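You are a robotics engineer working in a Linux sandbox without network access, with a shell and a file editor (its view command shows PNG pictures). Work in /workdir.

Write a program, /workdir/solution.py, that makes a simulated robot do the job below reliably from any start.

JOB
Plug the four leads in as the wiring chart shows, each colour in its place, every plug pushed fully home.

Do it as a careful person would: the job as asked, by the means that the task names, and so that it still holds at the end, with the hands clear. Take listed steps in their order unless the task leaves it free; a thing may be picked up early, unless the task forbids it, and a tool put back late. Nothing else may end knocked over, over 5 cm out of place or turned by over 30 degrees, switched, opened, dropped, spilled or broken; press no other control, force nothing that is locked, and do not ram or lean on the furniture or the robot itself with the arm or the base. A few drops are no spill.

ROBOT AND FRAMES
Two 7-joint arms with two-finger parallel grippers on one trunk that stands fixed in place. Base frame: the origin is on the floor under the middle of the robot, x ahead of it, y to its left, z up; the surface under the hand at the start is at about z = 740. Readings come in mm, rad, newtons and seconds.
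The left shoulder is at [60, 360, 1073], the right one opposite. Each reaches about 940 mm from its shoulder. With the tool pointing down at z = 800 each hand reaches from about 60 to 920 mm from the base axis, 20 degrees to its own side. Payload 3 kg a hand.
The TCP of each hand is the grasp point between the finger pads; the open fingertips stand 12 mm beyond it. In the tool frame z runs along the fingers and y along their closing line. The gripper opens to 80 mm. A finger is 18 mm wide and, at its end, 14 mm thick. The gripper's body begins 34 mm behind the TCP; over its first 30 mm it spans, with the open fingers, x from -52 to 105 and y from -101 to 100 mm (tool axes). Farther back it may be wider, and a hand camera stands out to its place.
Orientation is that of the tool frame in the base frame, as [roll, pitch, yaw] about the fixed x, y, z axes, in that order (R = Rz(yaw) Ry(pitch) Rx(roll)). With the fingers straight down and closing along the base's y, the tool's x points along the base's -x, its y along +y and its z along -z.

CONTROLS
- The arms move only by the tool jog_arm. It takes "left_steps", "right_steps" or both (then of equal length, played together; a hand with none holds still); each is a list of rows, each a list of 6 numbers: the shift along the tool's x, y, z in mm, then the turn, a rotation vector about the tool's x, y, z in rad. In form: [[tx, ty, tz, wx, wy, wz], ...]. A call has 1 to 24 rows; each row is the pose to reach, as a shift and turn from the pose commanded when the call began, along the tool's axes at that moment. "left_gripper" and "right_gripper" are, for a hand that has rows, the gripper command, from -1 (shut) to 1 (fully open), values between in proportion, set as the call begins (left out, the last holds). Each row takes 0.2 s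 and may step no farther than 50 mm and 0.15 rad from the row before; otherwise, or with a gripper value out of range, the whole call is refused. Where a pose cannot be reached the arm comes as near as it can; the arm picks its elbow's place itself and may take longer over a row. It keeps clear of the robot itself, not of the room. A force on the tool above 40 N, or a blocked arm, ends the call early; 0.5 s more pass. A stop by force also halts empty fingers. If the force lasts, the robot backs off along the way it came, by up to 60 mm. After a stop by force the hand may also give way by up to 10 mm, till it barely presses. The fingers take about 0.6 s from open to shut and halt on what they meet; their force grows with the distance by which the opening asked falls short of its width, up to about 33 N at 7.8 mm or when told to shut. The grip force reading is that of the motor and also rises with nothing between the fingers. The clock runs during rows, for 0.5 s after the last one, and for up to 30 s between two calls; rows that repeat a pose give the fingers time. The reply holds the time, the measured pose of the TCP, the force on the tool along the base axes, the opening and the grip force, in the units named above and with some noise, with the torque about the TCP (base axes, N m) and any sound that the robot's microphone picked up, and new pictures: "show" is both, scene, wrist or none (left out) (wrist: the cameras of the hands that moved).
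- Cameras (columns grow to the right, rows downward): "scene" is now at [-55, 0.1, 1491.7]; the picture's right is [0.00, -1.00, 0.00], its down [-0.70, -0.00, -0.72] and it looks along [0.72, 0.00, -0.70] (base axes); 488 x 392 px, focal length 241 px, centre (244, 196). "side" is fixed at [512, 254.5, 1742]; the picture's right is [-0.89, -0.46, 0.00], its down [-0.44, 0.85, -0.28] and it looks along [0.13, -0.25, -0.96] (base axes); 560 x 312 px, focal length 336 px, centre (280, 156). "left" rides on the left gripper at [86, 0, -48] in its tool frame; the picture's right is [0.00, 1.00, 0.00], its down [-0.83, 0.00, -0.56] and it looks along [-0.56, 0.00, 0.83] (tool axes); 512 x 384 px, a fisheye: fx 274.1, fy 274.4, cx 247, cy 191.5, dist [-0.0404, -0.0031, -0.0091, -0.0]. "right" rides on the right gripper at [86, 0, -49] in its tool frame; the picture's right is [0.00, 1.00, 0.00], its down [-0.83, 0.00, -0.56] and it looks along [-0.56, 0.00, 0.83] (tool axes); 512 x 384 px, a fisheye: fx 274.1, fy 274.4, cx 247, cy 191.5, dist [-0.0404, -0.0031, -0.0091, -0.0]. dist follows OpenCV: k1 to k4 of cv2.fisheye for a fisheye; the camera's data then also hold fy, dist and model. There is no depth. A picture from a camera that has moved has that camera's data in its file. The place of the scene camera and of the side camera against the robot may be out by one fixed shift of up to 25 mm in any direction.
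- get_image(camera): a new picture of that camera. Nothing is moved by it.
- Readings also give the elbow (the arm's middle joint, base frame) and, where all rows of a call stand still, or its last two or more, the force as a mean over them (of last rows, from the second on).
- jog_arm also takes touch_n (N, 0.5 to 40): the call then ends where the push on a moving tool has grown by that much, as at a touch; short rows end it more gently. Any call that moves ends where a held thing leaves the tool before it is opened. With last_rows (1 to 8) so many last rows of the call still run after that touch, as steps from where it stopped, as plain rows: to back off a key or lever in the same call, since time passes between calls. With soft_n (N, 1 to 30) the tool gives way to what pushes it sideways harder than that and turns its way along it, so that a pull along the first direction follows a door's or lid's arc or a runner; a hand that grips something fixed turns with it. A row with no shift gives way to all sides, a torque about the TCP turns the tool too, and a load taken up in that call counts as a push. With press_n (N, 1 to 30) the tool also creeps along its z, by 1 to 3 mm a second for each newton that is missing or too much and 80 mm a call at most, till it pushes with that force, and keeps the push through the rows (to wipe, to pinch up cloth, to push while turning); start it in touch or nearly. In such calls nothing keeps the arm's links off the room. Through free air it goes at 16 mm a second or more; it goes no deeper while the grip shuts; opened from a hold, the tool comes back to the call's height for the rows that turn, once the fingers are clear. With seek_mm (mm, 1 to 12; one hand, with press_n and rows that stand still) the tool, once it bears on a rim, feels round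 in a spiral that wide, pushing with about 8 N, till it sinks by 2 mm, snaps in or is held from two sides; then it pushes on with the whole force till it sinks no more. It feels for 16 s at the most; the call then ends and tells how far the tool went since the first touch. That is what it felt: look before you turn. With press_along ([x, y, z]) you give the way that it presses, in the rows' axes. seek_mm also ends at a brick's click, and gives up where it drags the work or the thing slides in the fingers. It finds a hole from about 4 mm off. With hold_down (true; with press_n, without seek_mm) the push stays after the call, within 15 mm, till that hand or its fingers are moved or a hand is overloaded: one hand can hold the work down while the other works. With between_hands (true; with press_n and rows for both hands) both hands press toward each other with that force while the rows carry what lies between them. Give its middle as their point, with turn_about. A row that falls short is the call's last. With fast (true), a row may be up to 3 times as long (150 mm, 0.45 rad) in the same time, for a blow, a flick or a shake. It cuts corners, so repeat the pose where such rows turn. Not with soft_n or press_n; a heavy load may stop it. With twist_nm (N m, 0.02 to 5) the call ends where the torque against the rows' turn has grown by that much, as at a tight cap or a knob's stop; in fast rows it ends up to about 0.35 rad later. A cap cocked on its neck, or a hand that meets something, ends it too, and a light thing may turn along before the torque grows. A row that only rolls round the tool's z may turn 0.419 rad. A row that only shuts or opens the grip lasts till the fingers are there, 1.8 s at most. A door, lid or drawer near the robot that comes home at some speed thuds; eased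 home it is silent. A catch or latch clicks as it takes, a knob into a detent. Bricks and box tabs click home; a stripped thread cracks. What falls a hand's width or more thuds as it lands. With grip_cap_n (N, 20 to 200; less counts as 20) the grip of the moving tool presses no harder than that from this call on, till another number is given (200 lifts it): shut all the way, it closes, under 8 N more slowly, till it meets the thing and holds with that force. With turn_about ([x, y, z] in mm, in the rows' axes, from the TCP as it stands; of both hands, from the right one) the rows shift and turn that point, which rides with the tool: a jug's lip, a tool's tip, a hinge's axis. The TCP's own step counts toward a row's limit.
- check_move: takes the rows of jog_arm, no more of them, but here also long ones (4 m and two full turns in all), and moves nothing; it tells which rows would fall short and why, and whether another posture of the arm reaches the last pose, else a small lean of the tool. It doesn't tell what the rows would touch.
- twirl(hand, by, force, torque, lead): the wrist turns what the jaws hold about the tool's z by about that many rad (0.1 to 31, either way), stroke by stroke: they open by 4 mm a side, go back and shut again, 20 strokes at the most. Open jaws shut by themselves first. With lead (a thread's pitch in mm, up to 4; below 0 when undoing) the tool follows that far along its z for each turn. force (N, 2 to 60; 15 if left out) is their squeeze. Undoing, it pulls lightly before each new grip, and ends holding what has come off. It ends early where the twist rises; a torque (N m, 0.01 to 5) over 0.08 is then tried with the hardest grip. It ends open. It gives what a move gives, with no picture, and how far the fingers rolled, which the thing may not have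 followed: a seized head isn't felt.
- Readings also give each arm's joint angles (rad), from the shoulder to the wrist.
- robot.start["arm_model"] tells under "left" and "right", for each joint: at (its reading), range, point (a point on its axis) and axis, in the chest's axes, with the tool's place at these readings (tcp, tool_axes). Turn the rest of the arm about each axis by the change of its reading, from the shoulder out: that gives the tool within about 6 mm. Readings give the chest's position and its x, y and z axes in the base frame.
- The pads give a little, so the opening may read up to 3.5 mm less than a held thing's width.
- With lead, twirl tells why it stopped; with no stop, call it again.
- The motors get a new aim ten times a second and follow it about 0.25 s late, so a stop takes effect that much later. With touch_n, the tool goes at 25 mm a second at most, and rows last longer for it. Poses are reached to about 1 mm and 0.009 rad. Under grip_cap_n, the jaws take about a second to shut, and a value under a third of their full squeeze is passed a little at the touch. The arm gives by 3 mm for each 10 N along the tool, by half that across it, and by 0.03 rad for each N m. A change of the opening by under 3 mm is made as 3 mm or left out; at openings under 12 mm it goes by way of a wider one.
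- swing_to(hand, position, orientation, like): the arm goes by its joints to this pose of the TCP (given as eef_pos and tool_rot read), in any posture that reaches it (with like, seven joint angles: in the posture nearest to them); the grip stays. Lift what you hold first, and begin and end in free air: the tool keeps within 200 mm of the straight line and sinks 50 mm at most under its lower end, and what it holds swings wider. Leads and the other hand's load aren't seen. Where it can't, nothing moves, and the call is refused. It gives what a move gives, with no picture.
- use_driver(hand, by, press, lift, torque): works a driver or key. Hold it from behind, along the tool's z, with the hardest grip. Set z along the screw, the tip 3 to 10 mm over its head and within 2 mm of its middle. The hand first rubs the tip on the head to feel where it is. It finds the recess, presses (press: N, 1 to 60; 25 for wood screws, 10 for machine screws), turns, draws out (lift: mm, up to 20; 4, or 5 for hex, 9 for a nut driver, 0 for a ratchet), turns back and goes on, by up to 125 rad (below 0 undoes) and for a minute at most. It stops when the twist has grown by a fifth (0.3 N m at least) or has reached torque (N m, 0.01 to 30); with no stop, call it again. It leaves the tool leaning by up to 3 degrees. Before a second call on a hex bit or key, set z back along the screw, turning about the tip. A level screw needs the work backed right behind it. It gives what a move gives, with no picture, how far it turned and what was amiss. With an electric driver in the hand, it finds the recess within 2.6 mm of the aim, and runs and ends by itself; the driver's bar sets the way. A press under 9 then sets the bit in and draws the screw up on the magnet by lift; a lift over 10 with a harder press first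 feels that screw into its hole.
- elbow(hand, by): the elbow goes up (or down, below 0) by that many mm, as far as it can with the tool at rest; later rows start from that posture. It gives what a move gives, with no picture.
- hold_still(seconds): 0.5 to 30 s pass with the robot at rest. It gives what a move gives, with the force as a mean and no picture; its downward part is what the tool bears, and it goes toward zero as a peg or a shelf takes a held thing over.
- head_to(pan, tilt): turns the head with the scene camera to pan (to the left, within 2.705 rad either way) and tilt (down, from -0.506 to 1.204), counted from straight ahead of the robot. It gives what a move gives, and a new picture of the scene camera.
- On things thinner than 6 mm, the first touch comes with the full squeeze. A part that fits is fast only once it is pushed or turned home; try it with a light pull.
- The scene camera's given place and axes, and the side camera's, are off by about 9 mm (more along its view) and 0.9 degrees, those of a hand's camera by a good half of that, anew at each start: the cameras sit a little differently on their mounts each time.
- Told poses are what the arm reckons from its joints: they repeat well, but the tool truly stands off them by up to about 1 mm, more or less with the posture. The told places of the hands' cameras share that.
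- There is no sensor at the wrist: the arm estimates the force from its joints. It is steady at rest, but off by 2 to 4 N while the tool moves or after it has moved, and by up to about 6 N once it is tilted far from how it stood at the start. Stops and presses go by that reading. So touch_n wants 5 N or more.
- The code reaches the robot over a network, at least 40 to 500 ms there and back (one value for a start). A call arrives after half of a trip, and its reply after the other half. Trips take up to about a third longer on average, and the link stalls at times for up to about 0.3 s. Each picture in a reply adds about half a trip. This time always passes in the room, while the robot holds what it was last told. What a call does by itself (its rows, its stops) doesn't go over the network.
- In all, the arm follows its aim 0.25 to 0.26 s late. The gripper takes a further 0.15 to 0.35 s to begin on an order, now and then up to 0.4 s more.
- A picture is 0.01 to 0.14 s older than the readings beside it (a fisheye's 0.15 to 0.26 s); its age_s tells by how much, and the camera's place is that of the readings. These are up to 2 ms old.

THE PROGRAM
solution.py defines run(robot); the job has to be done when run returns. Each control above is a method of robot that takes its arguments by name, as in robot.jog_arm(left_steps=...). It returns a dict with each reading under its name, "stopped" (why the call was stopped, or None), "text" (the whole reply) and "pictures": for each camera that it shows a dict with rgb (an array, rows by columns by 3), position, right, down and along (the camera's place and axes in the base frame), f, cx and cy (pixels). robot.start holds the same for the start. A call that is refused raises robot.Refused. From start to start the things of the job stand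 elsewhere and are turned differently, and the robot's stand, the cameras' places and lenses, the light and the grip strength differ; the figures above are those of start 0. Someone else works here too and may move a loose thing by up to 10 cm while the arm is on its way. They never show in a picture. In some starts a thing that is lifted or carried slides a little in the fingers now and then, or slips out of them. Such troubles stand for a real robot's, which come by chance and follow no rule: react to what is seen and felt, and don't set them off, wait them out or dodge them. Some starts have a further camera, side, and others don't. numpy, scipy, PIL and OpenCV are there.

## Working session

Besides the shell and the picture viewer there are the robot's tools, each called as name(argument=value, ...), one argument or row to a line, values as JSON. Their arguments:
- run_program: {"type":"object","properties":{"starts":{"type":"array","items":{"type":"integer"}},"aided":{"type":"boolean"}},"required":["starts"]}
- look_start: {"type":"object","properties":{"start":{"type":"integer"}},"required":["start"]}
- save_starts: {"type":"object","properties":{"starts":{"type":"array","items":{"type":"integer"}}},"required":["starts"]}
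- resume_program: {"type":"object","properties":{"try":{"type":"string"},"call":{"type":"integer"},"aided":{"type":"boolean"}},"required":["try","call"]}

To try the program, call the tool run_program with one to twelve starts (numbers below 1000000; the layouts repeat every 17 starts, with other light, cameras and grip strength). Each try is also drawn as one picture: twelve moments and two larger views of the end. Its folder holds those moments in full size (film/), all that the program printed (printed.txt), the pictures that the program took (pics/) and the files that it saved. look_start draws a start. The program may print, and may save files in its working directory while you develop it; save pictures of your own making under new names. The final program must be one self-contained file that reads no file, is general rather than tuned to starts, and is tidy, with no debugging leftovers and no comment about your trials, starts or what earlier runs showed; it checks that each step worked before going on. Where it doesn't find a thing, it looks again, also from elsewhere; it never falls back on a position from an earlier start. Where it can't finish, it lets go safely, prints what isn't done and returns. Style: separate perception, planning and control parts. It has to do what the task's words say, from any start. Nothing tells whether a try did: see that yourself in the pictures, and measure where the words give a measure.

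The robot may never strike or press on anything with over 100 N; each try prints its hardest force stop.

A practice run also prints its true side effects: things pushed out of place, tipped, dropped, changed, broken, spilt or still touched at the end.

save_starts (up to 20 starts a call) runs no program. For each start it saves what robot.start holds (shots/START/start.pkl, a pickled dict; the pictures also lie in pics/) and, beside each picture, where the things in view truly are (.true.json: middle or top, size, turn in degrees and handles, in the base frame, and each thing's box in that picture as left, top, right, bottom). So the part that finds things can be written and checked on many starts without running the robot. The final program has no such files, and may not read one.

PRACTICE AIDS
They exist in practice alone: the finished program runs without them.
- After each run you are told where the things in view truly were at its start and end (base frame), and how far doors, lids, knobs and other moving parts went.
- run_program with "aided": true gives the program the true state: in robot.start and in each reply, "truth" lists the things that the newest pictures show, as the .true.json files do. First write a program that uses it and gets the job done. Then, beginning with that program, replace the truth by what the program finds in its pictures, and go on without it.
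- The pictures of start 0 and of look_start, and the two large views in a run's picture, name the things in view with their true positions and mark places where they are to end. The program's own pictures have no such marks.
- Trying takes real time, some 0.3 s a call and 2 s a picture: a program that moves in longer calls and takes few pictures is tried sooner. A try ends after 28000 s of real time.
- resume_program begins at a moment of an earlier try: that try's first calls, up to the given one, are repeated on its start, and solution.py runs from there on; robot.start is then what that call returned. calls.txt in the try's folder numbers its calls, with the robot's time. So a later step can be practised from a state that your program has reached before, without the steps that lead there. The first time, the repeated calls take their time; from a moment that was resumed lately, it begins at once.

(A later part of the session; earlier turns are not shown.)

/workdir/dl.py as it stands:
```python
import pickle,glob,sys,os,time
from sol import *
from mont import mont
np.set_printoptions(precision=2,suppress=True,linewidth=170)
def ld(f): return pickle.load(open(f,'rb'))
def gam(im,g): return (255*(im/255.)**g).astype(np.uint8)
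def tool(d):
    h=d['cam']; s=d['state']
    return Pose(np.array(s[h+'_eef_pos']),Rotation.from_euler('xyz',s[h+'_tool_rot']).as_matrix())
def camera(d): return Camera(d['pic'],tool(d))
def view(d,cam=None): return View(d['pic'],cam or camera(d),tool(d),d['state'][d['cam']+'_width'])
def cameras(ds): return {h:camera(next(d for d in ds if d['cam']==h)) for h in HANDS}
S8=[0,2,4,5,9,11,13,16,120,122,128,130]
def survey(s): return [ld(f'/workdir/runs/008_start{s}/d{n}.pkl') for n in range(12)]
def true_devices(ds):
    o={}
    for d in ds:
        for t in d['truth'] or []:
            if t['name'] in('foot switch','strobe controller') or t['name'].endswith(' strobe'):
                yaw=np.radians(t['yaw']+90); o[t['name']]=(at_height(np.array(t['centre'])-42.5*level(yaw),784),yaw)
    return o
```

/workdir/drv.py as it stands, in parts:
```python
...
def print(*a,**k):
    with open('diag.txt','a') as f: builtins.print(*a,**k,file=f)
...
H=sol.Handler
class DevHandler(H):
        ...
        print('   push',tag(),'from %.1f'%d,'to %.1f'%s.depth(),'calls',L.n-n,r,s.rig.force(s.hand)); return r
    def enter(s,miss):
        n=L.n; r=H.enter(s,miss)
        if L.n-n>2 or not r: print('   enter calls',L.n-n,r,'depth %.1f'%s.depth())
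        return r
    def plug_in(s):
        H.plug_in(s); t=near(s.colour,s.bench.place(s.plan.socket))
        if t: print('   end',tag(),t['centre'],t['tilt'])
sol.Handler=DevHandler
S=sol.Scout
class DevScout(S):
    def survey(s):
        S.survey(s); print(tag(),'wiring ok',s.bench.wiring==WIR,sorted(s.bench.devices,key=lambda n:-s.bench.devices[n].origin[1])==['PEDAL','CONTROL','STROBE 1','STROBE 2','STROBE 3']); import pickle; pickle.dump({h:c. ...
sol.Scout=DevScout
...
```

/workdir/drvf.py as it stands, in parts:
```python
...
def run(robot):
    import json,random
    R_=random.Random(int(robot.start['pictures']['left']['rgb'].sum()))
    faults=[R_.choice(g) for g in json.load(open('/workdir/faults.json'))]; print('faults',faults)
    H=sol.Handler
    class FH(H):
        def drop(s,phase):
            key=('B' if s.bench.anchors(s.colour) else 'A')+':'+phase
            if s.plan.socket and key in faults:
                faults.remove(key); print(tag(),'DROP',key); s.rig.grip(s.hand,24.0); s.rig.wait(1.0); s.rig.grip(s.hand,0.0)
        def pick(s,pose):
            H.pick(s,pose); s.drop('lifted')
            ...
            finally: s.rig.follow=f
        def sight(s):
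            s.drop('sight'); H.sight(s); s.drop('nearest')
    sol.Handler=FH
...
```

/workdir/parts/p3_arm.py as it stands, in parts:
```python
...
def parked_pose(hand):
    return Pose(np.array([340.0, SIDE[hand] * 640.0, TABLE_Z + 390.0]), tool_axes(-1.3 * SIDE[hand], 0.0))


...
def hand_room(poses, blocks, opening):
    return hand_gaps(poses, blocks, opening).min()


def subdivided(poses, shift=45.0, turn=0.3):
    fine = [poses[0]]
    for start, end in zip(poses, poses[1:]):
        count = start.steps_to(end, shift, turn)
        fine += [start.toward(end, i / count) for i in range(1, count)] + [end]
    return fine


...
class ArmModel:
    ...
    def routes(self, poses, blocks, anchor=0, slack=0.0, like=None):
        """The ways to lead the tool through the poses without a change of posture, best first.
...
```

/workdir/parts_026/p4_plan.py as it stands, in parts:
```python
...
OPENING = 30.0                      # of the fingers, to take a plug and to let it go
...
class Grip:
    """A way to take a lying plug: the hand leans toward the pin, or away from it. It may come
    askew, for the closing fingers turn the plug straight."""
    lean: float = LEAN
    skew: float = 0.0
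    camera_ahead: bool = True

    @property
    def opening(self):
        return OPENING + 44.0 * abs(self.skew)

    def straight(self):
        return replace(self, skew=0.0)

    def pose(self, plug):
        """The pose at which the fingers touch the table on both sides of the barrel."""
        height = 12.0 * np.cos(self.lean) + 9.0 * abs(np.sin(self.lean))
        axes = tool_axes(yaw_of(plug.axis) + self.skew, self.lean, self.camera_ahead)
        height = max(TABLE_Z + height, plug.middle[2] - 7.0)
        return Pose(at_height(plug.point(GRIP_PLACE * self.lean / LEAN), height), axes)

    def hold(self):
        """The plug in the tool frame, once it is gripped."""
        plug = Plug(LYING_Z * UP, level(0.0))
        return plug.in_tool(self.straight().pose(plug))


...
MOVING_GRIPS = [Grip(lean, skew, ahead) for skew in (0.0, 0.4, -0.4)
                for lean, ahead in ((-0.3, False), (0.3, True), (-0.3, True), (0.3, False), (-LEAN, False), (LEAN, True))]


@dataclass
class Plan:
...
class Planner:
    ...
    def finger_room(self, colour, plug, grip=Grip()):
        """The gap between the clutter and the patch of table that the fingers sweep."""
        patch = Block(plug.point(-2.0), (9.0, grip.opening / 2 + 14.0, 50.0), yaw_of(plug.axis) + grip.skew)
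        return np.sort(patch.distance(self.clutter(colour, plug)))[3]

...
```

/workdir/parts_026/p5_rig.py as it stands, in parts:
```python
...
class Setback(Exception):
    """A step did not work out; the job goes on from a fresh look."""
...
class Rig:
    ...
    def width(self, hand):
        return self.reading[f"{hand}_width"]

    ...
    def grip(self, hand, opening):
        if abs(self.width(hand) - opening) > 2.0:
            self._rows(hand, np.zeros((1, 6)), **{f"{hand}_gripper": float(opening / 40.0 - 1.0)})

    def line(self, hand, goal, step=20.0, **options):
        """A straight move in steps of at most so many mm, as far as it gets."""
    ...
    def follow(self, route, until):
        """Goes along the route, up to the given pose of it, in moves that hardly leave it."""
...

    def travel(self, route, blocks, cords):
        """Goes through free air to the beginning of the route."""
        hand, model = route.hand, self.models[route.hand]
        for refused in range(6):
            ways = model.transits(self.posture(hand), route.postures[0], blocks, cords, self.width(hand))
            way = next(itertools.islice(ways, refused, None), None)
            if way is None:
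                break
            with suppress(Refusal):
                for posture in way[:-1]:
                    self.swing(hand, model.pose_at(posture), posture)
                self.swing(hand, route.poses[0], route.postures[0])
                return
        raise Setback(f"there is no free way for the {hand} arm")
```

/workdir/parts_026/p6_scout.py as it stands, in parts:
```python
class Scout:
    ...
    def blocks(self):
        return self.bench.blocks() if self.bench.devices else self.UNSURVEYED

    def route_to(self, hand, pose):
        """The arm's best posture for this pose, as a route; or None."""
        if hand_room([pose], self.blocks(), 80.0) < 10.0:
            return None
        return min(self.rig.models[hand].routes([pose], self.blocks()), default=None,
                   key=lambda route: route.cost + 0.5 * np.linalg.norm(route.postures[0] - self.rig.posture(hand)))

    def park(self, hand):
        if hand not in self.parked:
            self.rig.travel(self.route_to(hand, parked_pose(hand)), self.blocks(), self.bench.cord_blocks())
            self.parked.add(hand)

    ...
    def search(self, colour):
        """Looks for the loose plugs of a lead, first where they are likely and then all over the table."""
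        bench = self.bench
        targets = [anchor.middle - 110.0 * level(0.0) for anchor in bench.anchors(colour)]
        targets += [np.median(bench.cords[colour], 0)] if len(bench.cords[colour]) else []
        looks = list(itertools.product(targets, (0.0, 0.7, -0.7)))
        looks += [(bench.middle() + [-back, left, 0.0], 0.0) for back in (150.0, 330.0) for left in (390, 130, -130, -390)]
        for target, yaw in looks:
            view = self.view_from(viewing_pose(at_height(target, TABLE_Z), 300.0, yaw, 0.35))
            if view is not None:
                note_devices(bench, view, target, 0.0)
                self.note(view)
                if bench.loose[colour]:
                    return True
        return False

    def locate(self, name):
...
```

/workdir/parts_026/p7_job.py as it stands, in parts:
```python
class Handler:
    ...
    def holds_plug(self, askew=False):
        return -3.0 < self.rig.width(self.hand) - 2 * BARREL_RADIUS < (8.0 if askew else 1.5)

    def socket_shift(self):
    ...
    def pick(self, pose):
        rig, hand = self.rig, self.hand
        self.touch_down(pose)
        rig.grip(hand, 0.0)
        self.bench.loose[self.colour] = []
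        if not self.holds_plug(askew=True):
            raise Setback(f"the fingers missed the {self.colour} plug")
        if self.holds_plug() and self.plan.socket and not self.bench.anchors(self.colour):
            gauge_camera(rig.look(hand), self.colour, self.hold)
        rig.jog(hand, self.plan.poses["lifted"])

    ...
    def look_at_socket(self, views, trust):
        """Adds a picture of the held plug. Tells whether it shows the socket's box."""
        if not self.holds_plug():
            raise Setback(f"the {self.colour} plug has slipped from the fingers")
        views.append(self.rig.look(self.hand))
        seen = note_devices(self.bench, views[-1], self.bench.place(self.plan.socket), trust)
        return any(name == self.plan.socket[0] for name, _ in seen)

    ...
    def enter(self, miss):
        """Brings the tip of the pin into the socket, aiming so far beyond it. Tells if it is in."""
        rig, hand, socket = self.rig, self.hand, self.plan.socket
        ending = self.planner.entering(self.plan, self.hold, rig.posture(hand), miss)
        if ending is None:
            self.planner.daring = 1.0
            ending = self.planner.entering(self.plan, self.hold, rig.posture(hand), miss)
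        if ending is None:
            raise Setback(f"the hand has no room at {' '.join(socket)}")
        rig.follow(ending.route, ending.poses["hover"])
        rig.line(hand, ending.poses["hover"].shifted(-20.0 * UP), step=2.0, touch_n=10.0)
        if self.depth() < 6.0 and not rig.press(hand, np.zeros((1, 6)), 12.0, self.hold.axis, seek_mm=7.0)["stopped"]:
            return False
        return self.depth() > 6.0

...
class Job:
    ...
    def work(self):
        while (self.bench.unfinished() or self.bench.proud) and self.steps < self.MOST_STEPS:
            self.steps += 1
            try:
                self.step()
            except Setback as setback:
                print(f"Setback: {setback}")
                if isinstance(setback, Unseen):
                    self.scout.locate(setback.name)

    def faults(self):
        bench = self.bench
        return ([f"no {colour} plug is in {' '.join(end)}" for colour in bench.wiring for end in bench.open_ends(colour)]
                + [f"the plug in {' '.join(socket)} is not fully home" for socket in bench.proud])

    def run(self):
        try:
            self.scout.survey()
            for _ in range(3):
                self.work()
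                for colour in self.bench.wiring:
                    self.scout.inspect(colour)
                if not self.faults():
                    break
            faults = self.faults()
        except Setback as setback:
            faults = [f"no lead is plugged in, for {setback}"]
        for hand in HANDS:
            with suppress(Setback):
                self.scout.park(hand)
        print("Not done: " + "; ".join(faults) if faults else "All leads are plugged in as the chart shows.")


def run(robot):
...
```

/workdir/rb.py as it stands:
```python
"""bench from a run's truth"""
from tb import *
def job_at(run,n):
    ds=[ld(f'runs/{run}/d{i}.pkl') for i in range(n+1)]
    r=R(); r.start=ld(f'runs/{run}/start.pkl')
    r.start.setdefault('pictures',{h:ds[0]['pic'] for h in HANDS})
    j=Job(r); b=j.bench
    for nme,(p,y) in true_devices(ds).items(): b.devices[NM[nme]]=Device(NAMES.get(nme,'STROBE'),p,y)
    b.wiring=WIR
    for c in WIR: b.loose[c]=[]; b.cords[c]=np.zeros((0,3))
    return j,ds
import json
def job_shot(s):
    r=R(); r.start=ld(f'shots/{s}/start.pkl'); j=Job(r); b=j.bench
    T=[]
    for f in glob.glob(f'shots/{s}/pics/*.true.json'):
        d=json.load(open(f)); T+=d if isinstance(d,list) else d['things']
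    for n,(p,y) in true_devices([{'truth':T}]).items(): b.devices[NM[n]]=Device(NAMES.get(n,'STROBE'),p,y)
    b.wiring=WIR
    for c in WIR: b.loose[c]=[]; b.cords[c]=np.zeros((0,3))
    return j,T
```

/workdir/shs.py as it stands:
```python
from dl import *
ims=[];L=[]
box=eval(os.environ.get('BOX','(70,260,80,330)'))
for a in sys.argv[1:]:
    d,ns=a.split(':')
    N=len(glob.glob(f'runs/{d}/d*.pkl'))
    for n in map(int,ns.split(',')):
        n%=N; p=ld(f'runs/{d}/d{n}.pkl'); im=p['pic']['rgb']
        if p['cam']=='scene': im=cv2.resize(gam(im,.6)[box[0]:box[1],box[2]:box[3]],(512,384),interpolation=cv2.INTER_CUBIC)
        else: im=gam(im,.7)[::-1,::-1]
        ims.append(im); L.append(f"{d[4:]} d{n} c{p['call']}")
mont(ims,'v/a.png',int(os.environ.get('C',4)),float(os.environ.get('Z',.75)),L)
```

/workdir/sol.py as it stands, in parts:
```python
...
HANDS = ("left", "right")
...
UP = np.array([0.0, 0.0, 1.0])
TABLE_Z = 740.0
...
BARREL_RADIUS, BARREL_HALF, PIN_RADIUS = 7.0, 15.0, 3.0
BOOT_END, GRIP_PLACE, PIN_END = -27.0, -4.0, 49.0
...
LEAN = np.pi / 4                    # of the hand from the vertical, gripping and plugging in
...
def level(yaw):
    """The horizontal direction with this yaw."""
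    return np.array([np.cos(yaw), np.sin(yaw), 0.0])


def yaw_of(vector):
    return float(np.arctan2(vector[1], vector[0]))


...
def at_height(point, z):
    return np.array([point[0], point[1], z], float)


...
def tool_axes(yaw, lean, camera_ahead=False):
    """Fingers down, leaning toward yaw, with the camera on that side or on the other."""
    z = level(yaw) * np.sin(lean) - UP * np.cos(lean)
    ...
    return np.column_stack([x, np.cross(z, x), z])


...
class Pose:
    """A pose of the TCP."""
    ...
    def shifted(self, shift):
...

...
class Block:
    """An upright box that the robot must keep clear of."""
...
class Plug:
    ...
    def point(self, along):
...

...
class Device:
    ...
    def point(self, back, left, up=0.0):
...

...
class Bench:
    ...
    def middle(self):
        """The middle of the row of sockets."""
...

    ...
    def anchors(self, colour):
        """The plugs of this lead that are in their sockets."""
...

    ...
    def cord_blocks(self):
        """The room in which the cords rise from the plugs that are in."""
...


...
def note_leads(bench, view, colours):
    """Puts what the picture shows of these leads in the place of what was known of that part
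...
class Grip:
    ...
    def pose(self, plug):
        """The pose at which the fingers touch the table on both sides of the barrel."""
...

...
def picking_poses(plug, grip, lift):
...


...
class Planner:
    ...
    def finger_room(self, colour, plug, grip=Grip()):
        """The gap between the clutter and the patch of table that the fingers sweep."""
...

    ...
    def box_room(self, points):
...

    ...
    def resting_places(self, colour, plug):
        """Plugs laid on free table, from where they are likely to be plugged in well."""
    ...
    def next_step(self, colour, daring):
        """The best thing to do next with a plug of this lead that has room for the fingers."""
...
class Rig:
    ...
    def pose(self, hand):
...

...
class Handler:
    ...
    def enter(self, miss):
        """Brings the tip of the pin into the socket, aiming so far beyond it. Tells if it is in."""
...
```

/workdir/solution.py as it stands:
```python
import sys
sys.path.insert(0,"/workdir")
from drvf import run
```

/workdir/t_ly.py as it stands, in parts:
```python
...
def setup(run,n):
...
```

View /workdir/v/a.png

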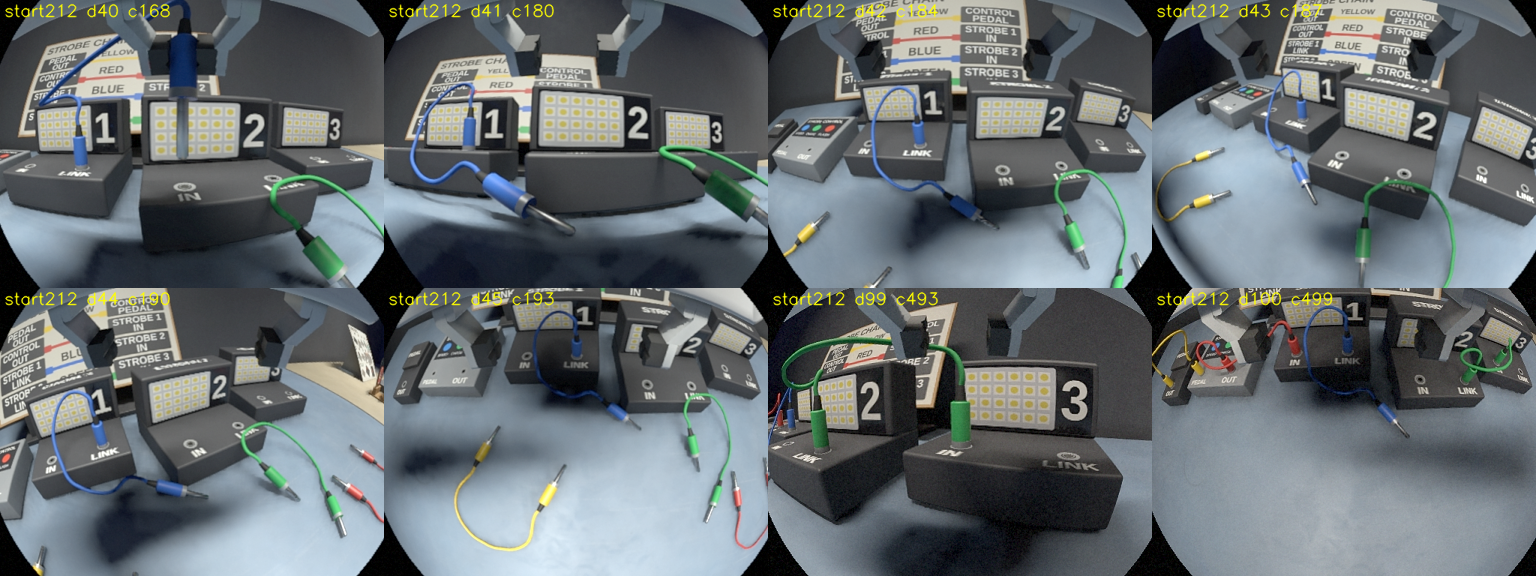

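```bash
cd /workdir && cat > t_p2.py <<'E'
from t_ly import *
import time
j,ds,cams=setup('026_start212',100); b=j.bench; P=j.planner
b.plugged={e for c in WIR for e in WIR[c]}-{('STROBE 2','IN')}
v=view(ds[100],cams[ds[100]['cam']]); note_leads(b,v,['BLUE']); p=b.loose['BLUE'][0]; print(p,P.box_room(p.middle),b.anchors('BLUE'))
print([t for t in ds[100]['truth'] if 'blue' in t['name']])
for d in (0,.5,1):
    P.daring=d
    for g in MOVING_GRIPS:
        pp=list(picking_poses(p,g,50.).values())
        print(d,g,round(P.finger_room('BLUE',p,g),1),round(P.hand_room([g.pose(p)],None,g.opening),1),round(P.hand_room(subdivided(pp,25.,.2)),1),[len(P.routes(h,pp)) for h in HANDS])
    t=time.time(); pl=P.next_step('BLUE',d); print(pl and (pl.grip,pl.hand,pl.socket),time.time()-t, len(P.resting_places('BLUE',p)))
E
python3 t_p2.py
```

```text
Plug(middle=array([655.6 , -70.23, 747.  ]), axis=array([-0.8 , -0.59,  0.  ])) 14.127823789695102 [Plug(middle=array([739.13, -11.49, 803.  ]), axis=array([-0., -0., -1.]))]
[{'name': 'blue lead', 'centre': [716.0, 12.0, 803.0], 'corners': [[755.0, 12.0, 862.0], [735.0, 47.0, 821.0], [683.0, 6.0, 757.0], [669.0, -52.0, 756.0]], 'top_z': 862.0}, {'name': 'blue plug', 'centre': [740.0, -12.0, 792.0], 'size': [14.0, 14.0, 76.0], 'yaw': 92.0, 'tilt': 0, 'foot_top_z': [754.0, 830.0]}, {'name': 'blue plug', 'centre': [642.0, -76.0, 749.0], 'size': [14.0, 14.0, 76.0], 'yaw': 123.0, 'tilt': 80, 'foot_top_z': [733.0, 766.0]}]
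0 Grip(lean=-0.3, skew=0.0, camera_ahead=False) 942.7 -9.4 -10.2 [0, 0]
0 Grip(lean=0.3, skew=0.0, camera_ahead=True) 942.7 -22.8 -22.8 [0, 0]
0 Grip(lean=-0.3, skew=0.0, camera_ahead=True) 942.7 -9.4 -10.2 [0, 0]
0 Grip(lean=0.3, skew=0.0, camera_ahead=False) 942.7 -22.8 -22.8 [0, 0]
0 Grip(lean=-0.7853981633974483, skew=0.0, camera_ahead=False) 942.7 -21.7 -21.7 [0, 0]
0 Grip(lean=0.7853981633974483, skew=0.0, camera_ahead=True) 942.7 -28.1 -28.1 [0, 0]
0 Grip(lean=-0.3, skew=0.4, camera_ahead=False) 934.7 -18.2 -13.3 [0, 0]
0 Grip(lean=0.3, skew=0.4, camera_ahead=True) 934.7 -19.5 -20.6 [0, 0]
0 Grip(lean=-0.3, skew=0.4, camera_ahead=True) 934.7 -18.2 -13.3 [0, 0]
0 Grip(lean=0.3, skew=0.4, camera_ahead=False) 934.7 -19.5 -20.6 [0, 0]
0 Grip(lean=-0.7853981633974483, skew=0.4, camera_ahead=False) 934.7 -23.5 -23.5 [0, 0]
0 Grip(lean=0.7853981633974483, skew=0.4, camera_ahead=True) 934.7 -18.9 -20.3 [0, 0]
0 Grip(lean=-0.3, skew=-0.4, camera_ahead=False) 946.6 -12.0 -14.3 [0, 0]
0 Grip(lean=0.3, skew=-0.4, camera_ahead=True) 946.6 -18.1 -13.9 [0, 0]
0 Grip(lean=-0.3, skew=-0.4, camera_ahead=True) 946.6 -12.0 -14.3 [0, 0]
0 Grip(lean=0.3, skew=-0.4, camera_ahead=False) 946.6 -18.1 -17.6 [0, 0]
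0 Grip(lean=-0.7853981633974483, skew=-0.4, camera_ahead=False) 946.6 -13.7 -13.7 [0, 0]
0 Grip(lean=0.7853981633974483, skew=-0.4, camera_ahead=True) 946.6 -31.2 -31.2 [0, 0]
None 0.1022803783416748 71
0.5 Grip(lean=-0.3, skew=0.0, camera_ahead=False) 942.7 -7.4 -8.2 [0, 0]
0.5 Grip(lean=0.3, skew=0.0, camera_ahead=True) 942.7 -20.8 -20.8 [0, 0]
0.5 Grip(lean=-0.3, skew=0.0, camera_ahead=True) 942.7 -7.4 -8.2 [0, 0]
0.5 Grip(lean=0.3, skew=0.0, camera_ahead=False) 942.7 -20.8 -20.8 [0, 0]
0.5 Grip(lean=-0.7853981633974483, skew=0.0, camera_ahead=False) 942.7 -19.7 -19.7 [0, 0]
0.5 Grip(lean=0.7853981633974483, skew=0.0, camera_ahead=True) 942.7 -26.1 -26.1 [0, 0]
0.5 Grip(lean=-0.3, skew=0.4, camera_ahead=False) 934.7 -16.2 -11.3 [0, 0]
0.5 Grip(lean=0.3, skew=0.4, camera_ahead=True) 934.7 -17.5 -18.6 [0, 0]
0.5 Grip(lean=-0.3, skew=0.4, camera_ahead=True) 934.7 -16.2 -11.3 [0, 0]
0.5 Grip(lean=0.3, skew=0.4, camera_ahead=False) 934.7 -17.5 -18.6 [0, 0]
0.5 Grip(lean=-0.7853981633974483, skew=0.4, camera_ahead=False) 934.7 -21.5 -21.5 [0, 0]
0.5 Grip(lean=0.7853981633974483, skew=0.4, camera_ahead=True) 934.7 -16.9 -18.3 [0, 0]
0.5 Grip(lean=-0.3, skew=-0.4, camera_ahead=False) 946.6 -10.0 -12.3 [0, 0]
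0.5 Grip(lean=0.3, skew=-0.4, camera_ahead=True) 946.6 -16.1 -11.9 [0, 0]
0.5 Grip(lean=-0.3, skew=-0.4, camera_ahead=True) 946.6 -10.0 -12.3 [0, 0]
0.5 Grip(lean=0.3, skew=-0.4, camera_ahead=False) 946.6 -16.1 -15.6 [0, 0]
0.5 Grip(lean=-0.7853981633974483, skew=-0.4, camera_ahead=False) 946.6 -11.7 -11.7 [0, 0]
0.5 Grip(lean=0.7853981633974483, skew=-0.4, camera_ahead=True) 946.6 -29.2 -29.2 [0, 0]
None 0.08748960494995117 71
1 Grip(lean=-0.3, skew=0.0, camera_ahead=False) 942.7 -5.4 -6.2 [0, 0]
1 Grip(lean=0.3, skew=0.0, camera_ahead=True) 942.7 -18.8 -18.8 [0, 0]
1 Grip(lean=-0.3, skew=0.0, camera_ahead=True) 942.7 -5.4 -6.2 [0, 0]
1 Grip(lean=0.3, skew=0.0, camera_ahead=False) 942.7 -18.8 -18.8 [0, 0]
1 Grip(lean=-0.7853981633974483, skew=0.0, camera_ahead=False) 942.7 -17.7 -17.7 [0, 0]
1 Grip(lean=0.7853981633974483, skew=0.0, camera_ahead=True) 942.7 -24.1 -24.1 [0, 0]
1 Grip(lean=-0.3, skew=0.4, camera_ahead=False) 934.7 -14.2 -9.3 [0, 0]
1 Grip(lean=0.3, skew=0.4, camera_ahead=True) 934.7 -15.5 -16.6 [0, 0]
1 Grip(lean=-0.3, skew=0.4, camera_ahead=True) 934.7 -14.2 -9.3 [0, 0]
1 Grip(lean=0.3, skew=0.4, camera_ahead=False) 934.7 -15.5 -16.6 [0, 0]
1 Grip(lean=-0.7853981633974483, skew=0.4, camera_ahead=False) 934.7 -19.5 -19.5 [0, 0]
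1 Grip(lean=0.7853981633974483, skew=0.4, camera_ahead=True) 934.7 -14.9 -16.3 [0, 0]
1 Grip(lean=-0.3, skew=-0.4, camera_ahead=False) 946.6 -8.0 -10.3 [0, 0]
1 Grip(lean=0.3, skew=-0.4, camera_ahead=True) 946.6 -14.1 -9.9 [0, 0]
1 Grip(lean=-0.3, skew=-0.4, camera_ahead=True) 946.6 -8.0 -10.3 [0, 0]
1 Grip(lean=0.3, skew=-0.4, camera_ahead=False) 946.6 -14.1 -13.6 [0, 0]
1 Grip(lean=-0.7853981633974483, skew=-0.4, camera_ahead=False) 946.6 -9.7 -9.7 [0, 0]
1 Grip(lean=0.7853981633974483, skew=-0.4, camera_ahead=True) 946.6 -27.2 -27.2 [0, 0]
None 0.12746429443359375 71
```

```bash
cd /workdir && sed -n '1p' runs/026_start207/diag.txt; grep -E "^(14[4-9]|15[0-9]|16[0-5]) " runs/026_start207/log.txt | sed 's/ q=\[[^]]*\]//' | cut -c1-420; sed -n '1p' runs/026_start216/diag.txt;  grep -E "^(24[0-9]|30[5-9]|31[0-3]) " runs/026_start216/log.txt | sed 's/ q=\[[^]]*\]//' | cut -c1-250;python3 shs.py 026_start216:46,47,57,58,62,63,78,79
```

```text
faults ['A:carried', 'B:nearest', ['YELLOW', -30, 90, 0.0], ['CONTROL', 60, 0, 0.1]]
144 get_image left d35
145 jog_arm l t=213.3 p=[688.6, 77.2, 874.0] F=[0.2, -0.2, 0.3] w=24.4  {'left_gripper': -0.4} 
146 hold_still 214.9 
147 jog_arm l t=216.1 p=[688.6, 77.2, 873.9] F=[0.2, -0.2, 0.5] w=5.5  {'left_gripper': -1.0} 
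148 swing_to l t=217.4 p=[727.9, 71.3, 846.0] F=[0.7, 0.5, 1.6] w=3.5 dq=0.02  ['heard: thud']
149 jog_arm l t=219.7 p=[728.2, 70.4, 837.8] F=[0.6, -1.2, 3.9] w=3.5  {'touch_n': 10.0} ["stopped in row 8 (left hand): the force on the tool changed by as much as was asked; the commanded pose now lies on the row's line, as far along as the tool got"]
150 jog_arm l t=230.4 p=[723.9, 69.3, 809.3] F=[0.4, -1.8, 4.3] w=3.8  {'press_n': 12.0, 'seek_mm': 7.0} ['the left tool went since the first touch: [-4.4, -1.4, -28.9]', 'stopped in row 1 (left hand): the force on the tool passed its limit at 63 N (the readings are from after the stop); the commanded pose is now the measured one']
151 jog_arm l t=232.2 p=[727.7, 68.1, 800.1] F=[3.8, 0.7, 10.0] w=5.2  {'touch_n': 28.0} 
152 jog_arm l t=233.0 p=[729.6, 66.6, 799.3] F=[-1.8, 2.5, 7.3] w=5.2   
153 jog_arm l t=237.0 p=[729.1, 66.7, 846.0] F=[0.7, -1.2, 0.2] w=4.9  {'touch_n': 6.0} 
154 jog_arm l t=238.6 p=[672.3, 79.6, 909.8] F=[0.8, -0.1, -0.9] w=4.9   
155 jog_arm l t=239.3 p=[671.7, 79.0, 914.4] F=[1.6, -0.6, 0.1] w=4.9   
156 swing_to l t=241.1 p=[649.2, 100.3, 907.9] F=[0.0, 0.7, -0.3] w=4.9 dq=0.05  
157 swing_to l t=242.2 p=[636.9, 110.3, 905.0] F=[-0.4, 0.0, 0.5] w=5.0 dq=0.05  
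158 swing_to l t=243.6 p=[614.5, 131.9, 872.1] F=[0.2, 0.6, -1.4] w=5.0 dq=0.05  
159 swing_to l t=244.9 p=[602.2, 142.4, 821.8] F=[-0.3, -0.8, 0.1] w=5.0 dq=0.06  
160 swing_to l t=245.9 p=[602.4, 142.5, 795.1] F=[-0.2, -0.8, 0.2] w=5.0 dq=0.06  
161 jog_arm l t=246.7 p=[602.1, 142.2, 775.9] F=[-0.1, -1.7, 1.5] w=5.0   
162 jog_arm l t=249.5 p=[602.2, 141.8, 755.0] F=[-0.5, -1.0, 4.9] w=5.0  {'touch_n': 6.0} 
163 jog_arm l t=251.3 p=[602.2, 141.9, 755.0] F=[0.7, -0.9, 0.0] w=30.0  {'left_gripper': -0.25} 
164 jog_arm l t=252.5 p=[602.1, 142.5, 805.1] F=[0.2, 0.7, -0.4] w=30.0   
165 swing_to l t=254.4 p=[590.1, 175.0, 954.5] F=[0.0, 0.0, 0.0] w=30.0 dq=0.02  
faults ['A:carried', 'B:sight', ['GREEN', -80, -50, 0.5], ['STROBE 3', -30, -70, 0.25]]
240 jog_arm r t=396.6 p=[551.7, 313.7, 847.7] F=[0.6, -0.4, -1.5] w=51.9  {'right_gripper': 0.30000000000000004} 
241 jog_arm r t=397.9 p=[570.6, 313.2, 794.8] F=[1.4, 0.1, -4.2] w=51.9   
242 jog_arm r t=398.6 p=[571.3, 313.7, 775.4] F=[-0.5, -0.2, -1.6] w=51.9   
243 jog_arm r t=401.4 p=[570.8, 313.4, 754.9] F=[-0.1, -1.5, 2.2] w=52.2  {'touch_n': 6.0} 
244 jog_arm r t=402.6 p=[571.5, 313.4, 754.9] F=[-0.4, 1.0, -0.6] w=27.0  {'right_gripper': -1.0} ['stopped in row 1 (right hand): the force on the tool passed its limit at 40 N (the readings are from after the stop); the commanded pose is now the me
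245 jog_arm r t=403.4 p=[571.4, 313.3, 754.9] F=[-0.3, 0.4, -1.4] w=30.2  {'right_gripper': -0.25} 
246 jog_arm r t=404.7 p=[524.0, 303.4, 806.2] F=[0.4, -0.1, -3.0] w=30.2   
247 swing_to r t=436.3 p=[443.9, 303.4, 1085.8] F=[1.0, -0.4, -3.5] w=30.2 dq=0.00  
248 swing_to r t=438.6 p=[634.4, -49.0, 988.2] F=[0.3, 1.0, -0.7] w=30.2 dq=0.06  
249 swing_to r t=440.9 p=[589.9, -400.8, 1038.5] F=[0.2, 0.7, -0.4] w=30.2 dq=0.05  
305 jog_arm r t=556.7 p=[597.7, -15.4, 775.0] F=[-1.1, -0.6, 1.7] w=30.4   
306 jog_arm r t=558.2 p=[597.3, -15.3, 771.7] F=[-1.4, 0.0, 3.2] w=30.4  {'touch_n': 6.0} ["stopped in row 5 (right hand): the force on the tool changed by as much as was asked; the commanded pose now lies on the row's line, as far along as the tool 
307 jog_arm r t=559.5 p=[597.3, -15.3, 771.6] F=[-1.7, -0.4, 2.6] w=0.0  {'right_gripper': -1.0} 
308 jog_arm r t=560.9 p=[597.3, -15.3, 771.7] F=[-1.6, -0.3, 2.8] w=29.9  {'right_gripper': -0.25} 
309 jog_arm r t=562.5 p=[616.0, 0.5, 806.6] F=[-0.1, -1.3, 1.4] w=29.9   ['right hand out of reach, approached as far as the arm can: row 3 (row 3: the arm is stretched; short by 10.0 mm and 0.0 rad)']
310 swing_to r t=564.6 p=[555.8, 0.8, 867.1] F=[0.3, -0.9, 1.7] w=29.9 dq=0.02  
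311 swing_to r t=566.3 p=[591.6, -18.8, 954.7] F=[-0.5, 0.6, -1.2] w=29.9 dq=0.01  
312 jog_arm r t=567.9 p=[591.6, -18.7, 954.7] F=[-0.5, 0.6, -1.2] w=79.8  {'right_gripper': 1.0} 
313 get_image right d59
```

View /workdir/v/a.png

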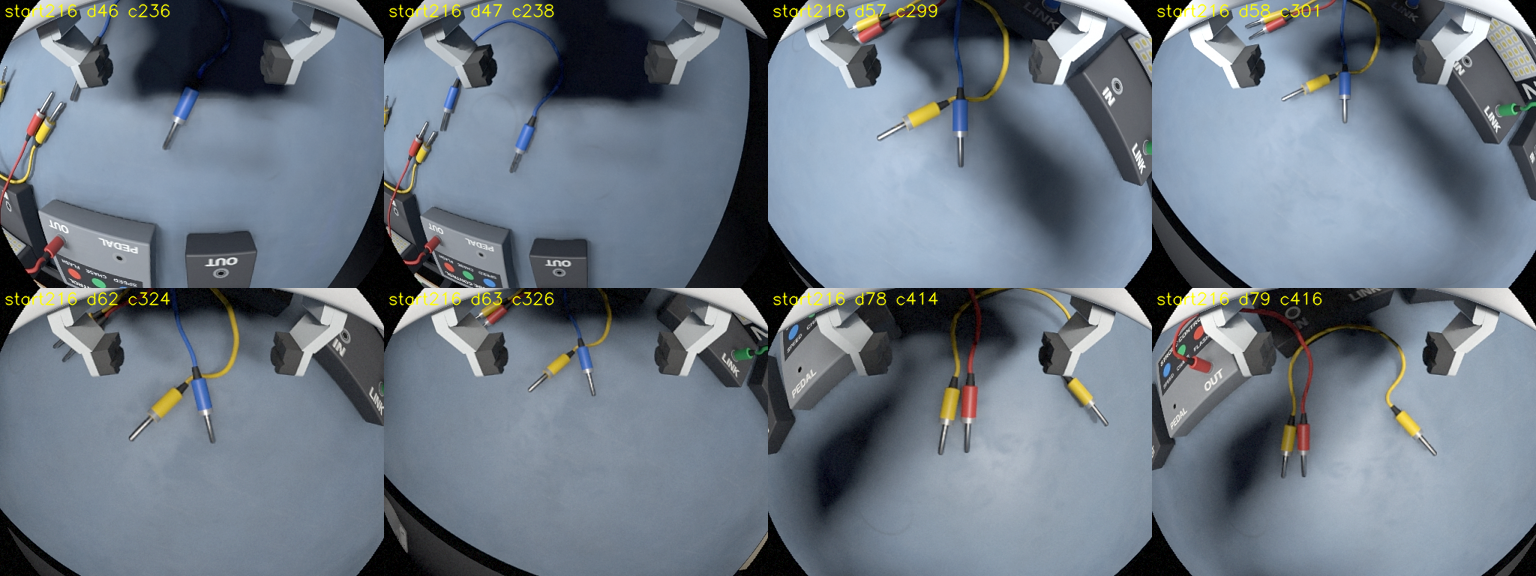

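```bash
cd /workdir && grep -n "aim" runs/026_start216/diag.txt | cut -c1-150; grep -E "^(32[7-9]|33[0-4]|41[7-9]|42[0-4]) " runs/026_start216/log.txt | sed 's/ q=\[[^]]*\]//' | cut -c1-200
```

```text
4:   aim [c42 d13] err along 1.3 across -1.0 up 0.0 yaw -1 tilt 90
9:   aim [c83 d19] err along 1.2 across -0.4 up 0.0 yaw 1 tilt 90
14:   aim [c121 d27] err along 1.1 across -1.1 up 0.0 yaw 1 tilt 90
19:   aim [c164 d35] err along -0.0 across -0.9 up 0.0 yaw 0 tilt 90 rel [-103.  -11.] dir 137
21:   aim [c184 d38] err along 0.4 across 0.2 up 0.0 yaw 1 tilt 90 rel [-137.  -39.] dir 142
26:   aim [c209 d41] err along 1.0 across 0.6 up 1.0 yaw 7 tilt 81 rel [-114. -124.] dir -179
31:   aim [c241 d47] err along 0.9 across -0.3 up 0.0 yaw -1 tilt 90
34:   aim [c266 d50] err along 1.0 across -0.0 up 0.0 yaw -2 tilt 90
39:   aim [c304 d58] err along 0.4 across 0.2 up 1.0 yaw -6 tilt 87 rel [-137.    1.] dir -141
44:   aim [c329 d63] err along 1.9 across 1.3 up 1.0 yaw -6 tilt 87 rel [-137.    3.] dir -141
47:   aim [c346 d66] err along 1.9 across 1.4 up 0.0 yaw -3 tilt 89 rel [-136.    6.] dir -135
51:   aim [c377 d72] err along 0.6 across 1.8 up 2.0 yaw -8 tilt 81 rel [-134.    4.] dir -162
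56:   aim [c419 d79] err along 0.0 across 1.1 up 1.0 yaw 11 tilt 82 rel [-128.  -57.] dir 144
59:   aim [c436 d82] err along 1.4 across 1.6 up 5.0 yaw -15 tilt 102
65:   aim [c476 d90] err along 1.5 across 1.0 up 1.0 yaw 4 tilt 88 rel [-162. -172.] dir -159
71:   aim [c509 d96] err along 0.1 across 1.4 up 1.0 yaw 5 tilt 85 rel [-129.  -52.] dir 144
327 jog_arm l t=648.6 p=[614.6, -5.0, 847.1] F=[-1.7, -0.5, 2.8] w=80.0   
328 jog_arm l t=649.8 p=[614.6, -5.0, 846.8] F=[-1.8, -0.1, 2.7] w=40.9  {'left_gripper': 0.02499999999999991} 
329 jog_arm l t=651.0 p=[598.4, -13.2, 795.2] F=[-0.2, 0.6, 3.0] w=40.9   
330 jog_arm l t=651.8 p=[598.4, -12.9, 774.3] F=[-1.5, 1.3, 1.5] w=40.9   
331 jog_arm l t=653.5 p=[598.8, -13.2, 768.6] F=[-2.2, 1.0, 2.9] w=40.9  {'touch_n': 6.0} ["stopped in row 6 (left hand): the force on the tool changed by as much as was asked; the commanded pose now 
332 jog_arm l t=654.7 p=[598.9, -13.2, 769.1] F=[-2.0, 0.8, 4.0] w=0.0  {'left_gripper': -1.0} 
333 jog_arm l t=656.1 p=[598.4, -13.0, 769.0] F=[-1.3, 0.5, 4.9] w=29.9  {'left_gripper': -0.25} 
334 jog_arm l t=657.7 p=[643.1, 7.1, 818.4] F=[-1.8, 0.5, 0.3] w=29.9   
417 jog_arm l t=852.9 p=[626.5, 115.3, 849.8] F=[-0.9, 0.0, 0.3] w=80.0   
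418 jog_arm l t=854.5 p=[626.8, 115.7, 850.1] F=[-1.4, 0.5, 0.3] w=30.4  {'left_gripper': -0.25} 
419 jog_arm l t=855.7 p=[614.4, 120.9, 795.3] F=[-1.7, 0.0, 0.1] w=30.4   
420 jog_arm l t=856.7 p=[614.3, 121.0, 774.6] F=[-1.5, 0.5, 0.6] w=30.4   
421 jog_arm l t=858.4 p=[615.0, 121.3, 769.4] F=[-1.0, -0.2, 2.5] w=30.4  {'touch_n': 6.0} ["stopped in row 6 (left hand): the force on the tool changed by as much as was asked; the commanded pose now
422 jog_arm l t=859.6 p=[615.0, 121.3, 769.6] F=[-1.3, -0.1, 1.0] w=0.0  {'left_gripper': -1.0} 
423 jog_arm l t=860.8 p=[614.8, 120.2, 769.6] F=[-1.1, 0.0, 0.2] w=29.9  {'left_gripper': -0.25} 
424 jog_arm l t=862.2 p=[648.5, 94.8, 824.9] F=[-0.7, -0.1, -0.3] w=29.9   
```

```bash
cd /workdir && python3 - <<'E'
def sub(p,*pairs):
    s=open(p).read()
    for a,b in pairs:
        assert s.count(a)==1,(p,a,s.count(a))
        s=s.replace(a,b)
    open(p,'w').write(s)
sub('parts/p4_plan.py',
('''    askew, for the closing fingers turn the plug straight."""
    lean: float = LEAN
    skew: float = 0.0
    camera_ahead: bool = True

    @property
    def opening(self):
        return OPENING + 44.0 * abs(self.skew)
''','''    askew, for the closing fingers turn the plug straight, and off the barrel's middle."""
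    lean: float = LEAN
    skew: float = 0.0
    camera_ahead: bool = True
    offset: float = 0.0

    @property
    def opening(self):
        return OPENING + 44.0 * abs(self.skew)

    @property
    def thickness(self):
        return 2 * (BARREL_RADIUS if abs(self.offset) < BARREL_HALF else PIN_RADIUS)
'''),
('''        """The pose at which the fingers touch the table on both sides of the barrel."""
        height = 12.0 * np.cos(self.lean) + 9.0 * abs(np.sin(self.lean))
        axes = tool_axes(yaw_of(plug.axis) + self.skew, self.lean, self.camera_ahead)
        height = max(TABLE_Z + height, plug.middle[2] - 7.0)
        return Pose(at_height(plug.point(GRIP_PLACE * self.lean / LEAN), height), axes)
''','''        """The pose at which the fingers touch the table on both sides of the plug. An upright
        hand stays a little higher, so that its body clears the tops of the boxes."""
        height = 12.0 * np.cos(self.lean) + 9.0 * abs(np.sin(self.lean)) if self.lean else 16.0
        place = plug.point(self.offset + GRIP_PLACE * self.lean / LEAN)
        return Pose(at_height(place, max(TABLE_Z + height, plug.middle[2] - 7.0)),
                    tool_axes(yaw_of(plug.axis) + self.skew, self.lean, self.camera_ahead))
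'''),
('''(-LEAN, False), (LEAN, True))]
''','''(-LEAN, False), (LEAN, True))]
MOVING_GRIPS += [Grip(0.0, skew, ahead, offset) for offset in (0.0, 14.0, -14.0, 34.0, -28.0)
                 for skew in (0.0, 0.4, -0.4) for ahead in (False, True)]
'''),
('''        patch = Block(plug.point(-2.0), (9.0''','''        patch = Block(plug.point(grip.offset - 2.0), (9.0'''))
sub('parts/p5_rig.py',
('''    def travel(self, route, blocks, cords):
        """Goes through free air to the beginning of the route."""
        hand, model''','''    def travel(self, route, blocks, cords):
        """Goes through free air to the beginning of the route; if need be, it draws back first."""
        if not self._transit(route, blocks, cords):
            self.line(route.hand, self.pose(route.hand).shifted(100.0 * UP - 50.0 * level(0.0)))
            if not self._transit(route, blocks, cords):
                raise Setback(f"there is no free way for the {route.hand} arm")

    def _transit(self, route, blocks, cords):
        hand, model'''),
('''                return
        raise Setback(f"there is no free way for the {hand} arm")
''','''                return True
        return False
'''))
sub('parts/p6_scout.py',
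('''            self.rig.travel(self.route_to(hand, parked_pose(hand)), self.blocks(), self.bench.cord_blocks())
''','''            route = self.route_to(hand, parked_pose(hand))
            if route is None:
                raise Setback(f"the {hand} arm has no room to wait in")
            self.rig.travel(route, self.blocks(), self.bench.cord_blocks())
'''))
sub('parts/p7_job.py',
('''        return -3.0 < self.rig.width(self.hand) - 2 * BARREL_RADIUS < (8.0 if askew else 1.5)
''','''        return self.plan.grip.thickness - 3.0 < self.rig.width(self.hand) < 2 * BARREL_RADIUS + (8.0 if askew else 1.5)

    def check_hold(self, askew=False):
        if not self.holds_plug(askew):
            raise Setback(f"the {self.colour} plug has slipped from the fingers")
'''),
('''                if not self.holds_plug(askew=True):
                    raise Setback(f"the {self.colour} plug has slipped from the fingers")
''','''                self.check_hold(askew=True)
'''),
('''        if not self.holds_plug():
            raise Setback(f"the {self.colour} plug has slipped from the fingers")
        views''','''        self.check_hold()
        views'''),
('''        rig.follow(ending.route, ending.poses["hover"])
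''','''        rig.follow(ending.route, ending.poses["hover"])
        self.check_hold()
'''),
('''        bench = self.bench
        return ([f"no {colour}''','''        bench = self.bench
        if not bench.wiring:
            return ["no lead is plugged in"]
        return ([f"no {colour}'''),
('''                    break
            faults = self.faults()
        except Setback as setback:
            faults = [f"no lead is plugged in, for {setback}"]
        for hand in HANDS:
            with suppress(Setback):
                self.scout.park(hand)
        print("Not done: " + "; ".join(faults) if faults else "All leads are plugged in as the chart shows.")
''','''                    break
        except Setback as setback:
            print(f"Setback: {setback}")
        for hand in HANDS:
            with suppress(Setback):
                self.scout.park(hand)
        faults = self.faults()
        print("Not done: " + "; ".join(faults) if faults else "All leads are plugged in as the chart shows.")
'''))
E
python3 build.py; python3 t_p2.py | grep -v "^[0-9]" ; python3 t_p2.py | grep "^0 Grip(lean=0.0"; cat use_drv.sh
```

```text
Plug(middle=array([655.6 , -70.23, 747.  ]), axis=array([-0.8 , -0.59,  0.  ])) 14.127823789695102 [Plug(middle=array([739.13, -11.49, 803.  ]), axis=array([-0., -0., -1.]))]
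[{'name': 'blue lead', 'centre': [716.0, 12.0, 803.0], 'corners': [[755.0, 12.0, 862.0], [735.0, 47.0, 821.0], [683.0, 6.0, 757.0], [669.0, -52.0, 756.0]], 'top_z': 862.0}, {'name': 'blue plug', 'centre': [740.0, -12.0, 792.0], 'size': [14.0, 14.0, 76.0], 'yaw': 92.0, 'tilt': 0, 'foot_top_z': [754.0, 830.0]}, {'name': 'blue plug', 'centre': [642.0, -76.0, 749.0], 'size': [14.0, 14.0, 76.0], 'yaw': 123.0, 'tilt': 80, 'foot_top_z': [733.0, 766.0]}]
(Grip(lean=0.0, skew=-0.4, camera_ahead=False, offset=34.0), 'right', None) 0.9369802474975586 71
(Grip(lean=0.0, skew=0.0, camera_ahead=False, offset=34.0), 'right', None) 0.9387011528015137 71
(Grip(lean=0.0, skew=-0.4, camera_ahead=False, offset=14.0), 'right', None) 0.9457881450653076 71
0 Grip(lean=0.0, skew=0.0, camera_ahead=False, offset=0.0) 942.7 -8.7 -8.7 [0, 0]
0 Grip(lean=0.0, skew=0.0, camera_ahead=True, offset=0.0) 942.7 -8.7 -8.7 [0, 0]
0 Grip(lean=0.0, skew=0.4, camera_ahead=False, offset=0.0) 934.7 -16.8 -16.8 [0, 0]
0 Grip(lean=0.0, skew=0.4, camera_ahead=True, offset=0.0) 934.7 -16.8 -16.8 [0, 0]
0 Grip(lean=0.0, skew=-0.4, camera_ahead=False, offset=0.0) 946.6 -15.5 -14.0 [0, 0]
0 Grip(lean=0.0, skew=-0.4, camera_ahead=True, offset=0.0) 946.6 -15.5 -14.0 [0, 0]
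0 Grip(lean=0.0, skew=0.0, camera_ahead=False, offset=14.0) 935.7 -12.0 -12.0 [0, 0]
0 Grip(lean=0.0, skew=0.0, camera_ahead=True, offset=14.0) 935.7 -12.0 -12.0 [0, 0]
0 Grip(lean=0.0, skew=0.4, camera_ahead=False, offset=14.0) 927.8 -15.2 -7.9 [0, 0]
0 Grip(lean=0.0, skew=0.4, camera_ahead=True, offset=14.0) 927.8 -15.2 -7.9 [0, 0]
0 Grip(lean=0.0, skew=-0.4, camera_ahead=False, offset=14.0) 939.4 -3.6 -3.0 [0, 0]
0 Grip(lean=0.0, skew=-0.4, camera_ahead=True, offset=14.0) 939.4 -3.6 -3.0 [0, 0]
0 Grip(lean=0.0, skew=0.0, camera_ahead=False, offset=-14.0) 949.9 -9.7 -9.7 [0, 0]
0 Grip(lean=0.0, skew=0.0, camera_ahead=True, offset=-14.0) 949.9 -9.5 -9.5 [0, 0]
0 Grip(lean=0.0, skew=0.4, camera_ahead=False, offset=-14.0) 941.7 -23.7 -23.7 [0, 0]
0 Grip(lean=0.0, skew=0.4, camera_ahead=True, offset=-14.0) 941.7 -23.7 -23.7 [0, 0]
0 Grip(lean=0.0, skew=-0.4, camera_ahead=False, offset=-14.0) 954.0 -16.1 -8.1 [0, 0]
0 Grip(lean=0.0, skew=-0.4, camera_ahead=True, offset=-14.0) 954.0 -16.1 -8.1 [0, 0]
0 Grip(lean=0.0, skew=0.0, camera_ahead=False, offset=34.0) 926.0 -1.1 -1.1 [0, 0]
0 Grip(lean=0.0, skew=0.0, camera_ahead=True, offset=34.0) 926.0 -1.1 -1.1 [0, 0]
0 Grip(lean=0.0, skew=0.4, camera_ahead=False, offset=34.0) 918.3 -8.5 -3.0 [0, 0]
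0 Grip(lean=0.0, skew=0.4, camera_ahead=True, offset=34.0) 918.3 -8.5 -3.0 [0, 0]
0 Grip(lean=0.0, skew=-0.4, camera_ahead=False, offset=34.0) 929.3 2.0 2.0 [33, 32]
0 Grip(lean=0.0, skew=-0.4, camera_ahead=True, offset=34.0) 929.3 2.0 2.0 [32, 34]
0 Grip(lean=0.0, skew=0.0, camera_ahead=False, offset=-28.0) 957.3 -19.2 -19.2 [0, 0]
0 Grip(lean=0.0, skew=0.0, camera_ahead=True, offset=-28.0) 957.3 -19.2 -19.2 [0, 0]
0 Grip(lean=0.0, skew=0.4, camera_ahead=False, offset=-28.0) 948.9 -25.1 -25.1 [0, 0]
0 Grip(lean=0.0, skew=0.4, camera_ahead=True, offset=-28.0) 948.9 -25.1 -25.1 [0, 0]
0 Grip(lean=0.0, skew=-0.4, camera_ahead=False, offset=-28.0) 961.5 -11.6 -3.0 [0, 0]
0 Grip(lean=0.0, skew=-0.4, camera_ahead=True, offset=-28.0) 961.5 -11.6 -3.0 [0, 0]
cd /workdir && python3 build.py && printf 'import sys\nsys.path.insert(0,"/workdir")\nfrom drv import run\n' > solution.py && python3 -c "import drv"
```

```bash
cd /workdir && python3 - <<'E'
s=open('drvf.py').read()
s=s.replace('''        def sight(s):
''','''        def enter(s,miss):
            f=s.rig.follow
            def follow(route,until): f(route,until); s.drop('hover')
            s.rig.follow=follow
            try: return H.enter(s,miss)
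            finally: s.rig.follow=f
        def sight(s):
''')
open('drvf.py','w').write(s)
open('faults.json','w').write('''[["A:raised","A:lowered","A:hover","A:nearest"],["B:hover","B:sight","B:nearest","B:nearest"],["B:nearest","none","none"],
 [["RED",-60,70,0.3],["BLUE",50,-70,-0.4],["GREEN",-80,-50,0.5],["YELLOW",-30,90,0.0]]]''')
E
bash use_drv.sh; sed -i 's/from drv import/from drvf import/' solution.py; python3 -c "import drvf"
```

```text
(no output)
```

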